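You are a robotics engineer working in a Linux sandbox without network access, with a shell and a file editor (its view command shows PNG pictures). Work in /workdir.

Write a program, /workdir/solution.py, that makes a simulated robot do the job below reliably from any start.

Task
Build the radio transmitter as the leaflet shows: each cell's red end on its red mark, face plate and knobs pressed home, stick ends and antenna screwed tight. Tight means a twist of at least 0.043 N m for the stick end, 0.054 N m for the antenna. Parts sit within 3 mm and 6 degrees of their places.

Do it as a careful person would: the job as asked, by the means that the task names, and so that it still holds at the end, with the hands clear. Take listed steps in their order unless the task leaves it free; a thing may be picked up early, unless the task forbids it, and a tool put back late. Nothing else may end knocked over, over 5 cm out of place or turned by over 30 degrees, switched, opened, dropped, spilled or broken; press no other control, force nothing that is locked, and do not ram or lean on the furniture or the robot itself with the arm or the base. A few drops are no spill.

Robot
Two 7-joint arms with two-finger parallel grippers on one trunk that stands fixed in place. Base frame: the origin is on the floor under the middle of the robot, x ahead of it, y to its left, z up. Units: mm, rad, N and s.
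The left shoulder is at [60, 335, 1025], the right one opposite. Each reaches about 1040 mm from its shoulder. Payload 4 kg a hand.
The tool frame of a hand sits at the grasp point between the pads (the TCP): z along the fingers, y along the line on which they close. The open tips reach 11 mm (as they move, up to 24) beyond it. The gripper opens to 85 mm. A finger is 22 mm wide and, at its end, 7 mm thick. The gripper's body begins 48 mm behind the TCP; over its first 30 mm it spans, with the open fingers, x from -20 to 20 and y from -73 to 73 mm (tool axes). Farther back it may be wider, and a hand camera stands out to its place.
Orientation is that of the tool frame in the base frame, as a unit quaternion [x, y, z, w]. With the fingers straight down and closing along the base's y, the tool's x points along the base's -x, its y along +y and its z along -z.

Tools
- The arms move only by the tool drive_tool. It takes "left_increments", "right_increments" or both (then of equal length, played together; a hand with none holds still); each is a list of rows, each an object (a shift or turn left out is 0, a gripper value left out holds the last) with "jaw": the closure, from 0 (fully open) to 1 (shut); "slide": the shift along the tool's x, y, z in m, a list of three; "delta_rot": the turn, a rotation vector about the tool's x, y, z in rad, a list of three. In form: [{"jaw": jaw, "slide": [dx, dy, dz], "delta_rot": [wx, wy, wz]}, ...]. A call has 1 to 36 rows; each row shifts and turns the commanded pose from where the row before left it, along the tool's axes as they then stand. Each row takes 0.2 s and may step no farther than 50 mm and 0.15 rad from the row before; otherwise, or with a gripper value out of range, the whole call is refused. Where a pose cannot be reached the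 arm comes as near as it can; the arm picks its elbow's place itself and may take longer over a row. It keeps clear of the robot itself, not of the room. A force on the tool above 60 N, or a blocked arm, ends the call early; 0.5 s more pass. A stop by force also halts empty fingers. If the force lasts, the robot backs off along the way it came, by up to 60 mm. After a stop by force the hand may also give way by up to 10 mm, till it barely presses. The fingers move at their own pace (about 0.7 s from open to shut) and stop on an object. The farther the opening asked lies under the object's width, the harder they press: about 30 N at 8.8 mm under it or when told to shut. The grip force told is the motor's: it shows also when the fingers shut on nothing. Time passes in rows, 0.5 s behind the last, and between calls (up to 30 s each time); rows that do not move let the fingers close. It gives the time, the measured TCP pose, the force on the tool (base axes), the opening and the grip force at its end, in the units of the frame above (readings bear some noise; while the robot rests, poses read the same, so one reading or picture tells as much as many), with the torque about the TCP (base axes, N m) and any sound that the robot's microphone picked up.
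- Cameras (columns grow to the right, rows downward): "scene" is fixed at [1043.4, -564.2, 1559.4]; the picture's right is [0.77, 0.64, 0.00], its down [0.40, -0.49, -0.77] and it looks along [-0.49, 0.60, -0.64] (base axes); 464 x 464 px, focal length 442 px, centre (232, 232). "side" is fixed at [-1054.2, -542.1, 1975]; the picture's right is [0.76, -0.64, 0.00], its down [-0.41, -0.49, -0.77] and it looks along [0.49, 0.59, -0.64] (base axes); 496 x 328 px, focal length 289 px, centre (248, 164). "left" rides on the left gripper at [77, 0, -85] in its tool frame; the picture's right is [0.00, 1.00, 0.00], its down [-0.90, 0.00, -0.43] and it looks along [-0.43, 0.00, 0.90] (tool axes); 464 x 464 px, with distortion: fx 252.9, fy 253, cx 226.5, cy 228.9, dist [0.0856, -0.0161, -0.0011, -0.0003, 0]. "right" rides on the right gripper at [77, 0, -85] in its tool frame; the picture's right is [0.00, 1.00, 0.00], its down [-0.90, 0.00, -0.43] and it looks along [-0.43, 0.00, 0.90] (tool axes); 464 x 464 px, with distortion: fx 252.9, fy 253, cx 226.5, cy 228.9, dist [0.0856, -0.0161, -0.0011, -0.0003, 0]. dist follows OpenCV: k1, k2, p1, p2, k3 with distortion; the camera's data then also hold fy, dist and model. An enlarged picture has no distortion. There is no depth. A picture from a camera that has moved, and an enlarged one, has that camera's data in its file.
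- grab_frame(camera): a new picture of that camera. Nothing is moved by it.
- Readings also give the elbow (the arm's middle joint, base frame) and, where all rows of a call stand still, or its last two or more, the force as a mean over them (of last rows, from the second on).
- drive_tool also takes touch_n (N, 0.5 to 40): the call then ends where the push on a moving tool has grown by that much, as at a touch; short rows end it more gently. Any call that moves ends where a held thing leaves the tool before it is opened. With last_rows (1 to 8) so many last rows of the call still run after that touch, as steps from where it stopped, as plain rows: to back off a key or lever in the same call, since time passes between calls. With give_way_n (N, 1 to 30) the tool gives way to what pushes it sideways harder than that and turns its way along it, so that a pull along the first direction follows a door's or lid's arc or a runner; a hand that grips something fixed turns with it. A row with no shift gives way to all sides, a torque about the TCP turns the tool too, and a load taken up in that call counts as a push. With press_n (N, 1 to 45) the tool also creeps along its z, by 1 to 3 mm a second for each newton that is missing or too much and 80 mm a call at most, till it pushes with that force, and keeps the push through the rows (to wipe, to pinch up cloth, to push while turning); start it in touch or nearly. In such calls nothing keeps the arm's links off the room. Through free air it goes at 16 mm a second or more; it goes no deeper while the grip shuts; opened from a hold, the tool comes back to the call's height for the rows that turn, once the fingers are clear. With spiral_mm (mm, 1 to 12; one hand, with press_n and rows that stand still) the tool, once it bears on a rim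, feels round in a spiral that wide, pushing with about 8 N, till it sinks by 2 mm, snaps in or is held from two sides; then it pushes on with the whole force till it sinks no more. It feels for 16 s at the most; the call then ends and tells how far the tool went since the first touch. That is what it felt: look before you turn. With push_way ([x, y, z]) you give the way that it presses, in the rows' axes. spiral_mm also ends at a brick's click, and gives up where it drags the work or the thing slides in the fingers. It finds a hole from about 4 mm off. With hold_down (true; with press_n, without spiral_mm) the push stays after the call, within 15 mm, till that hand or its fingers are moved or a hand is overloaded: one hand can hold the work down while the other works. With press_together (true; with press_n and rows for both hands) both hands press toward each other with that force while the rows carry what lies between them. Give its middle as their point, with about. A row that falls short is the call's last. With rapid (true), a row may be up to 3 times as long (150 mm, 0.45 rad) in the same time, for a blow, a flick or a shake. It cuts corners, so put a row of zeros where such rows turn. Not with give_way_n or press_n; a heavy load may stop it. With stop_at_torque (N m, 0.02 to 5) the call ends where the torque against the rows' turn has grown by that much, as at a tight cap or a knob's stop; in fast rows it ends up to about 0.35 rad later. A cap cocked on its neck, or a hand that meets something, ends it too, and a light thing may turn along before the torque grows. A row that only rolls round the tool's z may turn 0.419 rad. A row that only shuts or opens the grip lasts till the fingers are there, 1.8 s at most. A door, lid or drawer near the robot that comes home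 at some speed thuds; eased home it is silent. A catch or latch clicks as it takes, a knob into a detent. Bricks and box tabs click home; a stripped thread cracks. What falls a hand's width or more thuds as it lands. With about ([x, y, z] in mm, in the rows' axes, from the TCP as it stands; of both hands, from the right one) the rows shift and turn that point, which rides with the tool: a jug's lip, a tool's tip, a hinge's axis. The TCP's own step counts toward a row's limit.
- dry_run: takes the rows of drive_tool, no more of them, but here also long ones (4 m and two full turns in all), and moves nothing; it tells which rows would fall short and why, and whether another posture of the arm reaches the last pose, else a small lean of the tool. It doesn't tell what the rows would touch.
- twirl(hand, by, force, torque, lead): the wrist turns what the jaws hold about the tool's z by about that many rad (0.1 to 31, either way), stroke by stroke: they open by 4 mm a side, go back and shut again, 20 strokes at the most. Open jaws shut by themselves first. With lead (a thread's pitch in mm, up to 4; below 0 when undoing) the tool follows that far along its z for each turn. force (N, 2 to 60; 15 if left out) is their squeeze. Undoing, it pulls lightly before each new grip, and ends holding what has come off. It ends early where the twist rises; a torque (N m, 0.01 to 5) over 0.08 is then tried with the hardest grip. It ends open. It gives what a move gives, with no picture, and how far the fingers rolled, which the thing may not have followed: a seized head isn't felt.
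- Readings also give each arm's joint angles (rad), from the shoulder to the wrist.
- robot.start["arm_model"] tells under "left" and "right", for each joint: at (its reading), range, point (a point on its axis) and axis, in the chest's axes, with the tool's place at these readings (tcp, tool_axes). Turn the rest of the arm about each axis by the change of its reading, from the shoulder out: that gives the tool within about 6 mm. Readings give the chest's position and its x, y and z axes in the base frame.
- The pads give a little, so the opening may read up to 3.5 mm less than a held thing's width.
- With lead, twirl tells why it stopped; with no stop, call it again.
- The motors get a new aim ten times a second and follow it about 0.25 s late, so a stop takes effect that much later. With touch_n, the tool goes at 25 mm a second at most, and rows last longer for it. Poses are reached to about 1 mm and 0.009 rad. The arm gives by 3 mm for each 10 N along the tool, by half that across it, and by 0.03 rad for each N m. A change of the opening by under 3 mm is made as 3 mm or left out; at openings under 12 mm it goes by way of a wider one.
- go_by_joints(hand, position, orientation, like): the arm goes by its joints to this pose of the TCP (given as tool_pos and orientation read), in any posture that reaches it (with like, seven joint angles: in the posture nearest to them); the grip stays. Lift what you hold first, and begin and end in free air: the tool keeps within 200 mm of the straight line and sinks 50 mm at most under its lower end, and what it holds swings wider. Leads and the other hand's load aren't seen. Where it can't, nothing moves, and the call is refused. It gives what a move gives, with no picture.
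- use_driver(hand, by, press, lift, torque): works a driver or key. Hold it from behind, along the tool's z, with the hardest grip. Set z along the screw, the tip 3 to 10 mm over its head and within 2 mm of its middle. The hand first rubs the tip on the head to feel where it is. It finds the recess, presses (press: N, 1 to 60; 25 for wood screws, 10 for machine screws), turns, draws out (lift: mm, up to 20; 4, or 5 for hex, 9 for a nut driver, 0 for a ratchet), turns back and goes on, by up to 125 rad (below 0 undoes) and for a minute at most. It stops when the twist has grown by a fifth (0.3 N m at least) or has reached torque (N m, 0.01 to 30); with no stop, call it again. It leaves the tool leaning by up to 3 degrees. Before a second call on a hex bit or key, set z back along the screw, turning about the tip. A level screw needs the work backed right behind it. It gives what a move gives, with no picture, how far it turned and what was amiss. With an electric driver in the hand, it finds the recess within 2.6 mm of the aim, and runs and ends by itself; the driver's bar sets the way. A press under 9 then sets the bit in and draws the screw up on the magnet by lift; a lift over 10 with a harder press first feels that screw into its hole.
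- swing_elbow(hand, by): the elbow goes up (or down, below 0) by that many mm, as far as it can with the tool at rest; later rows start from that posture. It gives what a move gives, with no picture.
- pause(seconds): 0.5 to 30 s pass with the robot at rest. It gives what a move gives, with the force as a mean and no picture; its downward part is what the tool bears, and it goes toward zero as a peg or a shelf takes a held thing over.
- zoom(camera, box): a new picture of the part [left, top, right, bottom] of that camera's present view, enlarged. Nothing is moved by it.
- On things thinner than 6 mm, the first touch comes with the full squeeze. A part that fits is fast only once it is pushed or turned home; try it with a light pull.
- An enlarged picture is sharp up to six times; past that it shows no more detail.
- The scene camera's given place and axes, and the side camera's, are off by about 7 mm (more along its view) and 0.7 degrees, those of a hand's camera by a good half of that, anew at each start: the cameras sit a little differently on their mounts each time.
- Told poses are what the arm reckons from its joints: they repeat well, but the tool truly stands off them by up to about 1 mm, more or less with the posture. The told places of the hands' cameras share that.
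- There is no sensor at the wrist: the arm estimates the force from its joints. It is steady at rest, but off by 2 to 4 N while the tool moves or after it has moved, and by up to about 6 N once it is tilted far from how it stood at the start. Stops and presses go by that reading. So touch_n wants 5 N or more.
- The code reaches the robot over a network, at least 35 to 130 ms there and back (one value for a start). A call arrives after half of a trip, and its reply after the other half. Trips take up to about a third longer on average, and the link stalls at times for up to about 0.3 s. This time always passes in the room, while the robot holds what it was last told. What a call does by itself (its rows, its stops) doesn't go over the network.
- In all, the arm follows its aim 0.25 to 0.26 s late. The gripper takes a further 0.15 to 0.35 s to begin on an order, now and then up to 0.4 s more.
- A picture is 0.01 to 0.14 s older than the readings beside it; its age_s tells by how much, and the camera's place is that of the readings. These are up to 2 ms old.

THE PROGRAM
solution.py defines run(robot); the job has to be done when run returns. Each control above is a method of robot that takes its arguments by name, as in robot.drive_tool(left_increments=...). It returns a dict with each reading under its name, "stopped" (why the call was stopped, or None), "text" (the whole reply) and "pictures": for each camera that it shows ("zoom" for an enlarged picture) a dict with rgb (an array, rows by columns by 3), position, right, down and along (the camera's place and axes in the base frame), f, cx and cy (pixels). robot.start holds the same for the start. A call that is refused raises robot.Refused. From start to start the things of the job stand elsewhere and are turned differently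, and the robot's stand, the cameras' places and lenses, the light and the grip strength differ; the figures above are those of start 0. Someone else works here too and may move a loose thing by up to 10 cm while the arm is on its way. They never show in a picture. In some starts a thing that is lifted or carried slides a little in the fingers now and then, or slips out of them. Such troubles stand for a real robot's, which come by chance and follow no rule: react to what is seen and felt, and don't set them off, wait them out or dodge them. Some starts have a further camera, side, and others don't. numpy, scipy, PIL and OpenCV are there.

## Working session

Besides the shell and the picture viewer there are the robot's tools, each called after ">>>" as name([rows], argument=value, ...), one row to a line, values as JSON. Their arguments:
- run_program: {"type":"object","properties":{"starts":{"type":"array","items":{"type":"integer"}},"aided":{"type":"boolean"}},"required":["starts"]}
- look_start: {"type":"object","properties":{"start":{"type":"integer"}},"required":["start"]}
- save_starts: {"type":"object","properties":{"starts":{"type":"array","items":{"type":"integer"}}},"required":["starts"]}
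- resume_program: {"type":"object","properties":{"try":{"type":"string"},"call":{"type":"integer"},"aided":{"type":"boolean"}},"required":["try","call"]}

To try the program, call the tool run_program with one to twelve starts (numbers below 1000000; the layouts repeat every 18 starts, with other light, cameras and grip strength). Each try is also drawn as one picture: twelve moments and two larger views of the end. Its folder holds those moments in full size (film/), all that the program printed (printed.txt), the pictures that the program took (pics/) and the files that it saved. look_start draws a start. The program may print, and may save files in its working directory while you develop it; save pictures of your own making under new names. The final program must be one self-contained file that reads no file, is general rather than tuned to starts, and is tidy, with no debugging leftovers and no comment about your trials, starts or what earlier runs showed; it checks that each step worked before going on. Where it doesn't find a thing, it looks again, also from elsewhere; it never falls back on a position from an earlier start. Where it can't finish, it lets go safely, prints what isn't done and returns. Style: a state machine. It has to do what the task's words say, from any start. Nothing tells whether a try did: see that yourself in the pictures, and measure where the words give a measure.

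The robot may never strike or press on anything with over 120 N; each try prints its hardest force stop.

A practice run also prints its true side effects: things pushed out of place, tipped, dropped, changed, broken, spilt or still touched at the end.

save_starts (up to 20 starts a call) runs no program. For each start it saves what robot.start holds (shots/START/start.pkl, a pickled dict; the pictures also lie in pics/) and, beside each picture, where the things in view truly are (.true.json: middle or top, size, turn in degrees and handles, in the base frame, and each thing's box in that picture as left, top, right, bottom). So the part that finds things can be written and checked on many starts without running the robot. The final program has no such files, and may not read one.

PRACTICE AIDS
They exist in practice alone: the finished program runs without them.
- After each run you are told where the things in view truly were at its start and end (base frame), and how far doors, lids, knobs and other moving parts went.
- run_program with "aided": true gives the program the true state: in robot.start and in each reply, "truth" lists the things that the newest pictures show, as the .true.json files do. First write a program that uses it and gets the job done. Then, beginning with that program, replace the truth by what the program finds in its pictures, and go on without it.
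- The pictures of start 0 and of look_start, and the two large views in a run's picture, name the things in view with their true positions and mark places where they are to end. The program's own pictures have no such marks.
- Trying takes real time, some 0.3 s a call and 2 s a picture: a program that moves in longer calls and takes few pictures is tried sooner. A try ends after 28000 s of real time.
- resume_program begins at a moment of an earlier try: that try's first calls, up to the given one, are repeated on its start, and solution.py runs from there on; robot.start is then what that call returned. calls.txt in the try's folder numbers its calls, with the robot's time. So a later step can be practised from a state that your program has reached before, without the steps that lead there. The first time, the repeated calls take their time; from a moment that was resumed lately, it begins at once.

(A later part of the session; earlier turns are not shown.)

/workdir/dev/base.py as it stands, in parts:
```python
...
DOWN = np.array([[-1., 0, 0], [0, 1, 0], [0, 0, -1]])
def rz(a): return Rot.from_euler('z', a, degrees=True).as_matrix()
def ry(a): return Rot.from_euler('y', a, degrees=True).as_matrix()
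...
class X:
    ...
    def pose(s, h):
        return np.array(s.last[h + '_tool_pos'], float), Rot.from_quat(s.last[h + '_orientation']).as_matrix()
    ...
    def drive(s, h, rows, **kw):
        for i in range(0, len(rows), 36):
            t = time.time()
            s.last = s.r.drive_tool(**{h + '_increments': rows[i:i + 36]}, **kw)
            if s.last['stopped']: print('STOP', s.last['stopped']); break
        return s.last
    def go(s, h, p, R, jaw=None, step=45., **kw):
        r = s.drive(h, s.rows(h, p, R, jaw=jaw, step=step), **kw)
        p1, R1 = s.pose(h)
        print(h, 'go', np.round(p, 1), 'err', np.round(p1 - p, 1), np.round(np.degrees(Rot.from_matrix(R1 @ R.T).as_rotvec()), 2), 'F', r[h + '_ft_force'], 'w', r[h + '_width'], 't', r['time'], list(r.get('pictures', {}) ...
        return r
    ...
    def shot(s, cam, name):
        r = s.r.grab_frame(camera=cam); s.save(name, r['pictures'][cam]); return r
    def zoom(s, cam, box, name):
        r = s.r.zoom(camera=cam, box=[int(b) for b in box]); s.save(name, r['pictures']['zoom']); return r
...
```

View /workdir/v/a.png

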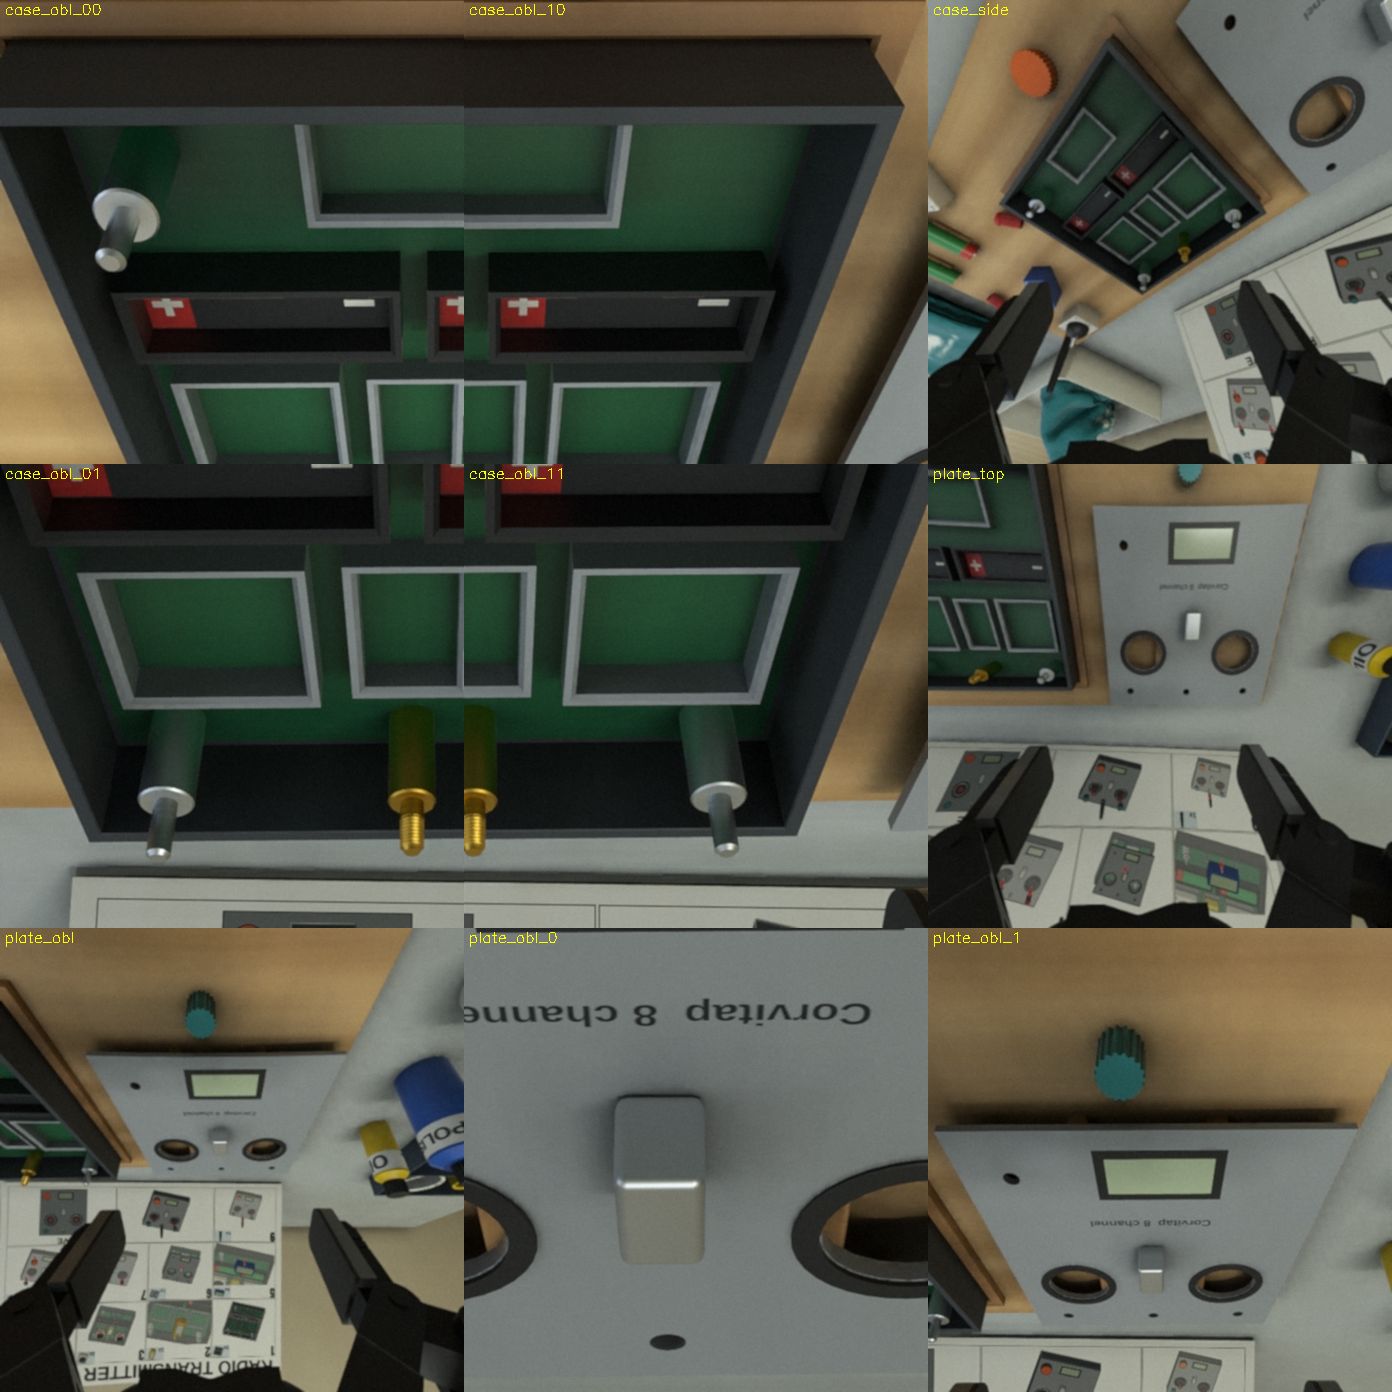

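View /workdir/v/b.png

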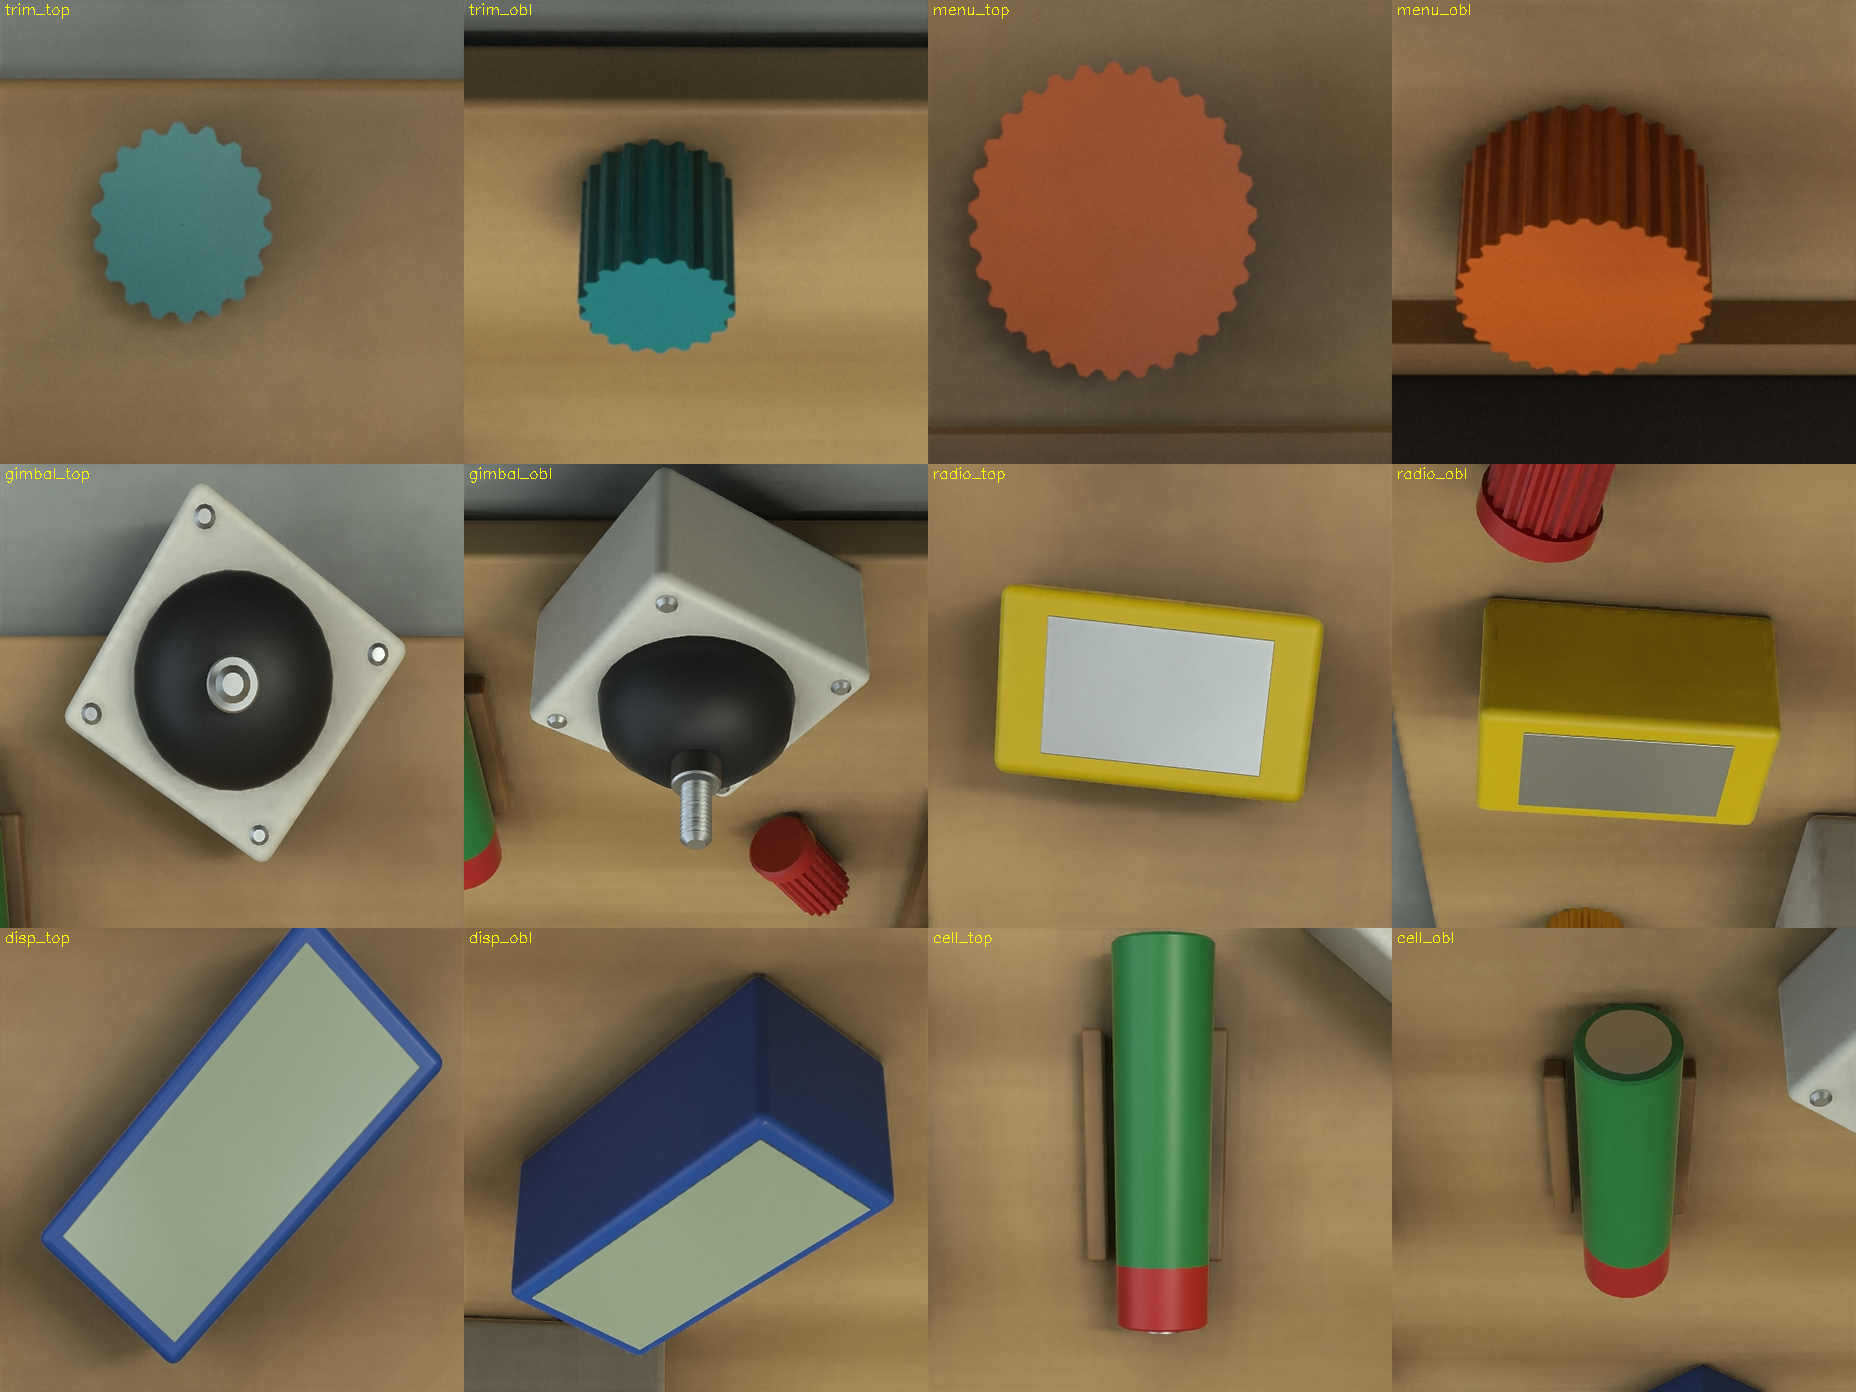

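View /workdir/v/c.png

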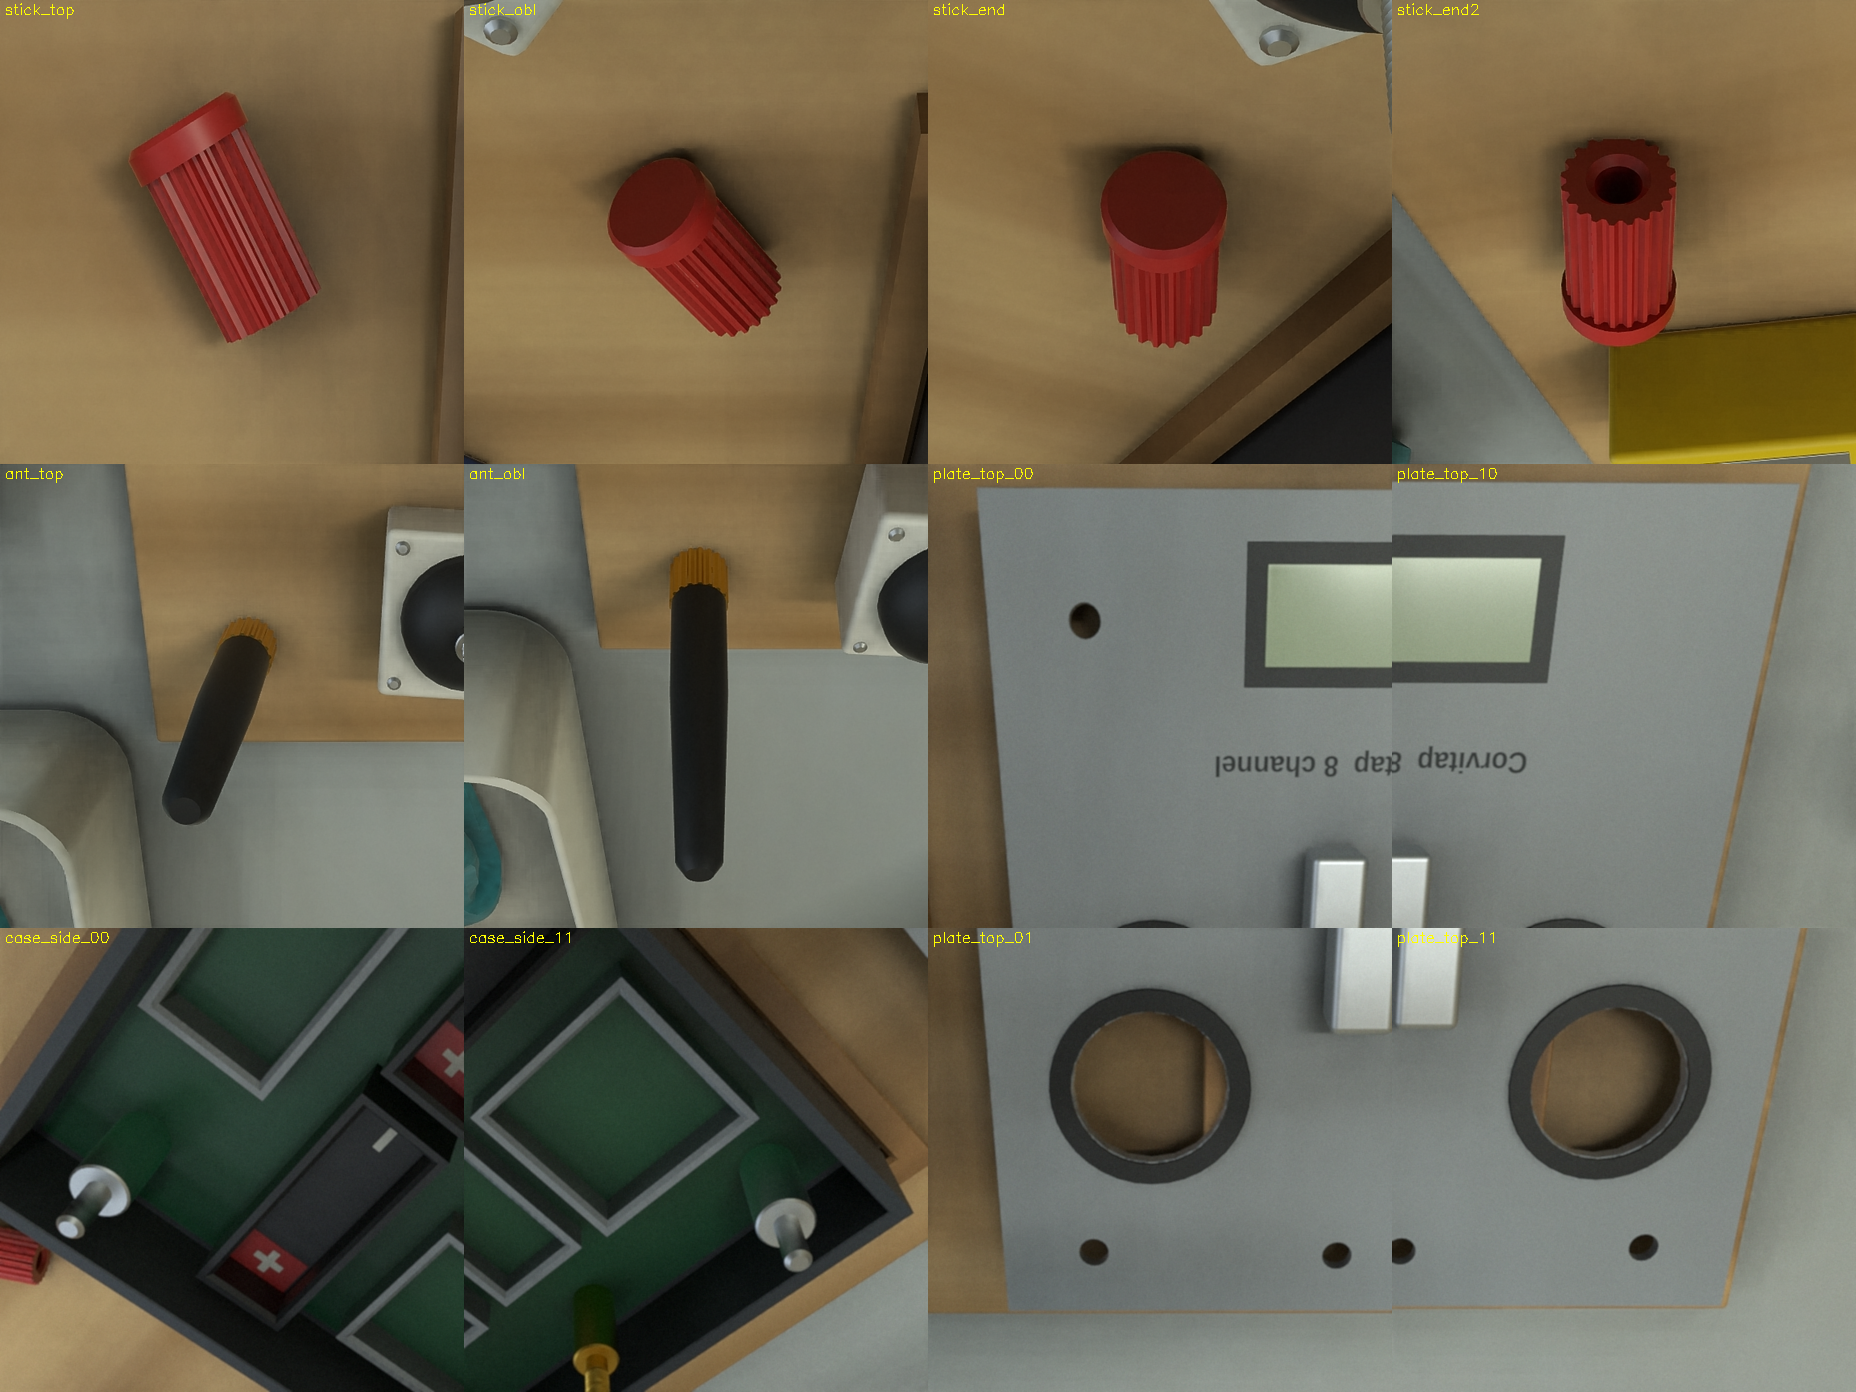

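```bash
cd /workdir; python3 -c "
import pickle,numpy as np
from scipy.spatial.transform import Rotation as Rot
np.set_printoptions(precision=4,suppress=True,linewidth=200)
for s in range(18):
    st=pickle.load(open(f'shots/{s}/start.pkl','rb'))
    for h in ('left','right'):
        p=st['pictures'][h]; R=Rot.from_quat(st[h+'_orientation']).as_matrix()
        A=np.c_[p['right'],p['down'],p['along']]
        print(s,h,(R.T@(p['position']-st[h+'_tool_pos'])).round(1),(R.T@A)[:,2],p['f'],p['cx'],p['cy'],p['dist'],np.round(st[h+'_joint angles'],2))
"
cat dev/base.py > solution.py; cat >> solution.py <<'EOF'

def run(robot):
    x = X(robot)
    t0=time.time()
    h='right'
    DB=rz(180)@DOWN
    x.go(h,[560,-200,950],rz(90)@DOWN)
    x.go(h,[560,-200,950],DB)
    print(x.last['text'])
    for k in range(2):
        x.drive(h,[{}]); print('zero',x.pose(h)[0], x.last[h+'_orientation'],x.last[h+'_ft_force'],x.last[h+'_moment'])
    for k in range(3):
        x.go(h,[560,-200,950],DB)
    for k in range(6):
        x.drive(h,[{'slide':[0.0003,0,0]}]); print('step',x.pose(h)[0], x.last[h+'_orientation'],x.last[h+'_ft_force'],x.last[h+'_moment'])
    for k in range(6):
        x.drive(h,[{'slide':[-0.0003,0,0]}]); print('step',x.pose(h)[0], x.last[h+'_orientation'],x.last[h+'_ft_force'],x.last[h+'_moment'])
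    r=robot.dry_run(right_increments=[{'slide':[0.3,0,0]}]); print(r)
    r=robot.dry_run(right_increments=[{'slide':[0.03,0,0]}]); print(r)
    r=robot.grab_frame(camera=h); print({k:v for k,v in r.items() if k!='pictures'})
    for j in (0,0.2,0.4,0.5,0.6,0.7,0.8,0.85,0.9,1):
        r=x.drive(h,[{'jaw':j}]); print('jaw',j,r[h+'_width'],r[h+'_grasp_force'],r['time'])
        if j in (0,0.5,0.8,1):
            x.shot(h,f'fing{j}')
            x.zoom(h,[126,200,326,400],f'fingz{j}')
    print('real',time.time()-t0)
    # overview with both hands
    x.drive(h,[{'jaw':0}])
    x.go(h,[560,-200,1000],ry(-25)@DB); x.shot(h,'ov_r')
    x.go('left',[560,200,1000],rz(90)@DOWN)
    x.go('left',[560,200,1000],ry(-25)@DB); x.shot('left','ov_l')
    x.go('left',[450,250,1000],ry(10)@DB); x.shot('left','ov_l2')
    x.go('left',[450,330,1000],ry(10)@DB);
    x.go(h,[600,0,950],ry(-25)@DB); x.shot(h,'ov_c')
    print('real',time.time()-t0)
EOF
```

```text
0 left [ 76.8   0.6 -83.6] [-0.4296 -0.0007  0.903 ] 252.9 226.5 228.9 [ 0.0856 -0.0161 -0.0011 -0.0003  0.    ] [ 0.02  0.29 -0.58  1.39  0.16  1.51  2.55]
0 right [ 76.9  -0.6 -85.1] [-0.4298  0.0003  0.903 ] 252.9 226.5 228.9 [ 0.0856 -0.0161 -0.0011 -0.0003  0.    ] [-0.9   0.64 -1.6   1.6   0.64  1.56  2.43]
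1 left [ 75.9  -0.2 -83.7] [-0.4296  0.0002  0.903 ] 252.9 226.5 228.9 [ 0.0856 -0.0161 -0.0011 -0.0003  0.    ] [-0.08  0.31 -0.69  1.5   0.2   1.41  2.52]
1 right [ 77.    0.2 -85.4] [-0.429  -0.0003  0.9034] 252.9 226.5 228.9 [ 0.0856 -0.0161 -0.0011 -0.0003  0.    ] [-0.58  0.58 -1.23  1.56  0.56  1.39  2.44]
2 left [ 76.2  -0.3 -83.7] [-0.4293 -0.0006  0.9032] 252.9 226.5 228.9 [ 0.0856 -0.0161 -0.0011 -0.0003  0.    ] [-0.03  0.26 -0.56  1.53  0.14  1.39  2.6 ]
2 right [ 76.9   0.1 -85.2] [-0.4294 -0.      0.9031] 252.9 226.5 228.9 [ 0.0856 -0.0161 -0.0011 -0.0003  0.    ] [-0.27  0.29 -0.86  1.53  0.22  1.42  2.54]
3 left [ 76.6  -0.8 -83.7] [-0.4293 -0.0006  0.9032] 252.9 226.5 228.9 [ 0.0856 -0.0161 -0.0011 -0.0003  0.    ] [-0.04  0.32 -0.7   1.4   0.21  1.49  2.49]
3 right [ 76.7   0.2 -85.1] [-0.4282 -0.0015  0.9037] 252.9 226.5 228.9 [ 0.0856 -0.0161 -0.0011 -0.0003  0.    ] [-0.53  0.37 -1.26  1.5   0.36  1.52  2.42]
4 left [ 77.3  -0.1 -83.8] [-0.4281 -0.0007  0.9037] 252.9 226.5 228.9 [ 0.0856 -0.0161 -0.0011 -0.0003  0.    ] [-0.09  0.39 -0.5   1.44  0.19  1.36  2.73]
4 right [ 76.6   0.2 -85.1] [-0.4299 -0.0014  0.9028] 252.9 226.5 228.9 [ 0.0856 -0.0161 -0.0011 -0.0003  0.    ] [-0.32  0.26 -0.89  1.48  0.2   1.5   2.57]
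5 left [ 76.4   0.6 -83.8] [-0.4298 -0.0002  0.9029] 252.9 226.5 228.9 [ 0.0856 -0.0161 -0.0011 -0.0003  0.    ] [-0.13  0.39 -0.56  1.37  0.2   1.44  2.72]
5 right [ 76.9  -0.1 -84.7] [-0.4307 -0.0001  0.9025] 252.9 226.5 228.9 [ 0.0856 -0.0161 -0.0011 -0.0003  0.    ] [-0.38  0.54 -0.98  1.53  0.46  1.32  2.5 ]
6 left [ 76.3  -0.2 -83.8] [-0.4301 -0.0007  0.9028] 252.9 226.5 228.9 [ 0.0856 -0.0161 -0.0011 -0.0003  0.    ] [ 0.12  0.33 -0.53  1.35  0.17  1.5   2.5 ]
6 right [ 77.3   0.1 -84.9] [-0.4307 -0.0014  0.9025] 252.9 226.5 228.9 [ 0.0856 -0.0161 -0.0011 -0.0003  0.    ] [-0.23  0.28 -0.83  1.46  0.21  1.48  2.54]
7 left [ 77.2   0.7 -83.6] [-0.4291 -0.0011  0.9032] 252.9 226.5 228.9 [ 0.0856 -0.0161 -0.0011 -0.0003  0.    ] [-0.14  0.5  -0.76  1.32  0.34  1.44  2.54]
7 right [ 76.5  -0.1 -85. ] [-0.4294 -0.0015  0.9032] 252.9 226.5 228.9 [ 0.0856 -0.0161 -0.0011 -0.0003  0.    ] [-0.02  0.36 -0.71  1.43  0.23  1.44  2.45]
8 left [ 76.    0.1 -83.8] [-0.4309  0.0001  0.9024] 252.9 226.5 228.9 [ 0.0856 -0.0161 -0.0011 -0.0003  0.    ] [ 0.1   0.29 -0.48  1.39  0.13  1.49  2.57]
8 right [ 77.3  -0.4 -85.2] [-0.4307  0.0009  0.9026] 252.9 226.5 228.9 [ 0.0856 -0.0161 -0.0011 -0.0003  0.    ] [-0.4   0.57 -1.06  1.49  0.51  1.38  2.44]
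9 left [ 76.7   0.7 -83.6] [-0.4311 -0.0007  0.9024] 252.9 226.5 228.9 [ 0.0856 -0.0161 -0.0011 -0.0003  0.    ] [-0.07  0.53 -0.7   1.34  0.33  1.4   2.53]
9 right [ 76.9  -0.2 -84.8] [-0.432  -0.0002  0.9019] 252.9 226.5 228.9 [ 0.0856 -0.0161 -0.0011 -0.0003  0.    ] [-0.58  0.58 -1.23  1.56  0.56  1.39  2.44]
10 left [ 77.   -0.7 -83.8] [-0.4301 -0.0008  0.9029] 252.9 226.5 228.9 [ 0.0856 -0.0161 -0.0011 -0.0003  0.    ] [ 0.11  0.58 -0.55  1.29  0.3   1.34  2.49]
10 right [ 76.6   0.4 -84.9] [-0.4296 -0.0016  0.9031] 252.9 226.5 228.9 [ 0.0856 -0.0161 -0.0011 -0.0003  0.    ] [-0.47  0.55 -1.14  1.45  0.5   1.45  2.47]
11 left [ 77.1   1.  -83.4] [-0.4305 -0.0008  0.9026] 252.9 226.5 228.9 [ 0.0856 -0.0161 -0.0011 -0.0003  0.    ] [ 0.15  0.3  -0.43  1.48  0.13  1.39  2.56]
11 right [ 76.6  -0.5 -85.3] [-0.4302 -0.0009  0.9028] 252.9 226.5 228.9 [ 0.0856 -0.0161 -0.0011 -0.0003  0.    ] [-0.47  0.56 -1.18  1.41  0.51  1.5   2.46]
12 left [ 76.6  -0.9 -83. ] [-0.4305 -0.0007  0.9025] 252.9 226.5 228.9 [ 0.0856 -0.0161 -0.0011 -0.0003  0.    ] [ 0.46  0.36 -0.44  1.46  0.16  1.35  2.22]
12 right [ 76.5   0.5 -85.3] [-0.43   -0.0009  0.9029] 252.9 226.5 228.9 [ 0.0856 -0.0161 -0.0011 -0.0003  0.    ] [ 0.52  0.54  1.    1.5  -0.46  1.35 -2.63]
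13 left [ 75.8  -0.1 -83.5] [-0.4301  0.0006  0.9028] 252.9 226.5 228.9 [ 0.0856 -0.0161 -0.0011 -0.0003  0.    ] [-0.02  0.26 -0.57  1.52  0.14  1.4   2.59]
13 right [ 77.2   0.  -85.3] [-0.4301 -0.0005  0.9028] 252.9 226.5 228.9 [ 0.0856 -0.0161 -0.0011 -0.0003  0.    ] [-0.35  0.58 -0.92  1.39  0.46  1.4   2.57]
14 left [ 76.4   0.8 -83.8] [-0.431   0.0011  0.9024] 252.9 226.5 228.9 [ 0.0856 -0.0161 -0.0011 -0.0003  0.    ] [-0.19  0.51 -0.77  1.44  0.36  1.33  2.54]
14 right [ 77.1  -0.1 -84.9] [-0.4299  0.0003  0.9029] 252.9 226.5 228.9 [ 0.0856 -0.0161 -0.0011 -0.0003  0.    ] [-0.22  0.28 -0.8   1.51  0.2   1.44  2.55]
15 left [ 77.2   0.8 -83.6] [-0.431  -0.      0.9024] 252.9 226.5 228.9 [ 0.0856 -0.0161 -0.0011 -0.0003  0.    ] [-0.62  0.47 -1.46  1.53  0.47  1.56  2.31]
15 right [ 77.1   0.  -85. ] [-0.4308  0.0006  0.9025] 252.9 226.5 228.9 [ 0.0856 -0.0161 -0.0011 -0.0003  0.    ] [-0.14  0.31 -0.78  1.49  0.22  1.42  2.5 ]
16 left [ 75.8  -0.2 -83.5] [-0.43   -0.0003  0.9028] 252.9 226.5 228.9 [ 0.0856 -0.0161 -0.0011 -0.0003  0.    ] [-0.2   0.54 -0.83  1.43  0.4   1.34  2.5 ]
16 right [ 77.5  -0.  -85.2] [-0.4292  0.0006  0.9033] 252.9 226.5 228.9 [ 0.0856 -0.0161 -0.0011 -0.0003  0.    ] [-0.04  0.55 -0.66  1.38  0.34  1.33  2.51]
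17 left [ 77.5   0.8 -83.4] [-0.4312  0.0014  0.9023] 252.9 226.5 228.9 [ 0.0856 -0.0161 -0.0011 -0.0003  0.    ] [-0.04  0.34 -0.37  1.42  0.12  1.41  2.81]
17 right [ 76.8  -0.7 -85.3] [-0.4313  0.0023  0.9022] 252.9 226.5 228.9 [ 0.0856 -0.0161 -0.0011 -0.0003  0.    ] [-0.4   0.57 -1.08  1.46  0.5   1.41  2.44]
```

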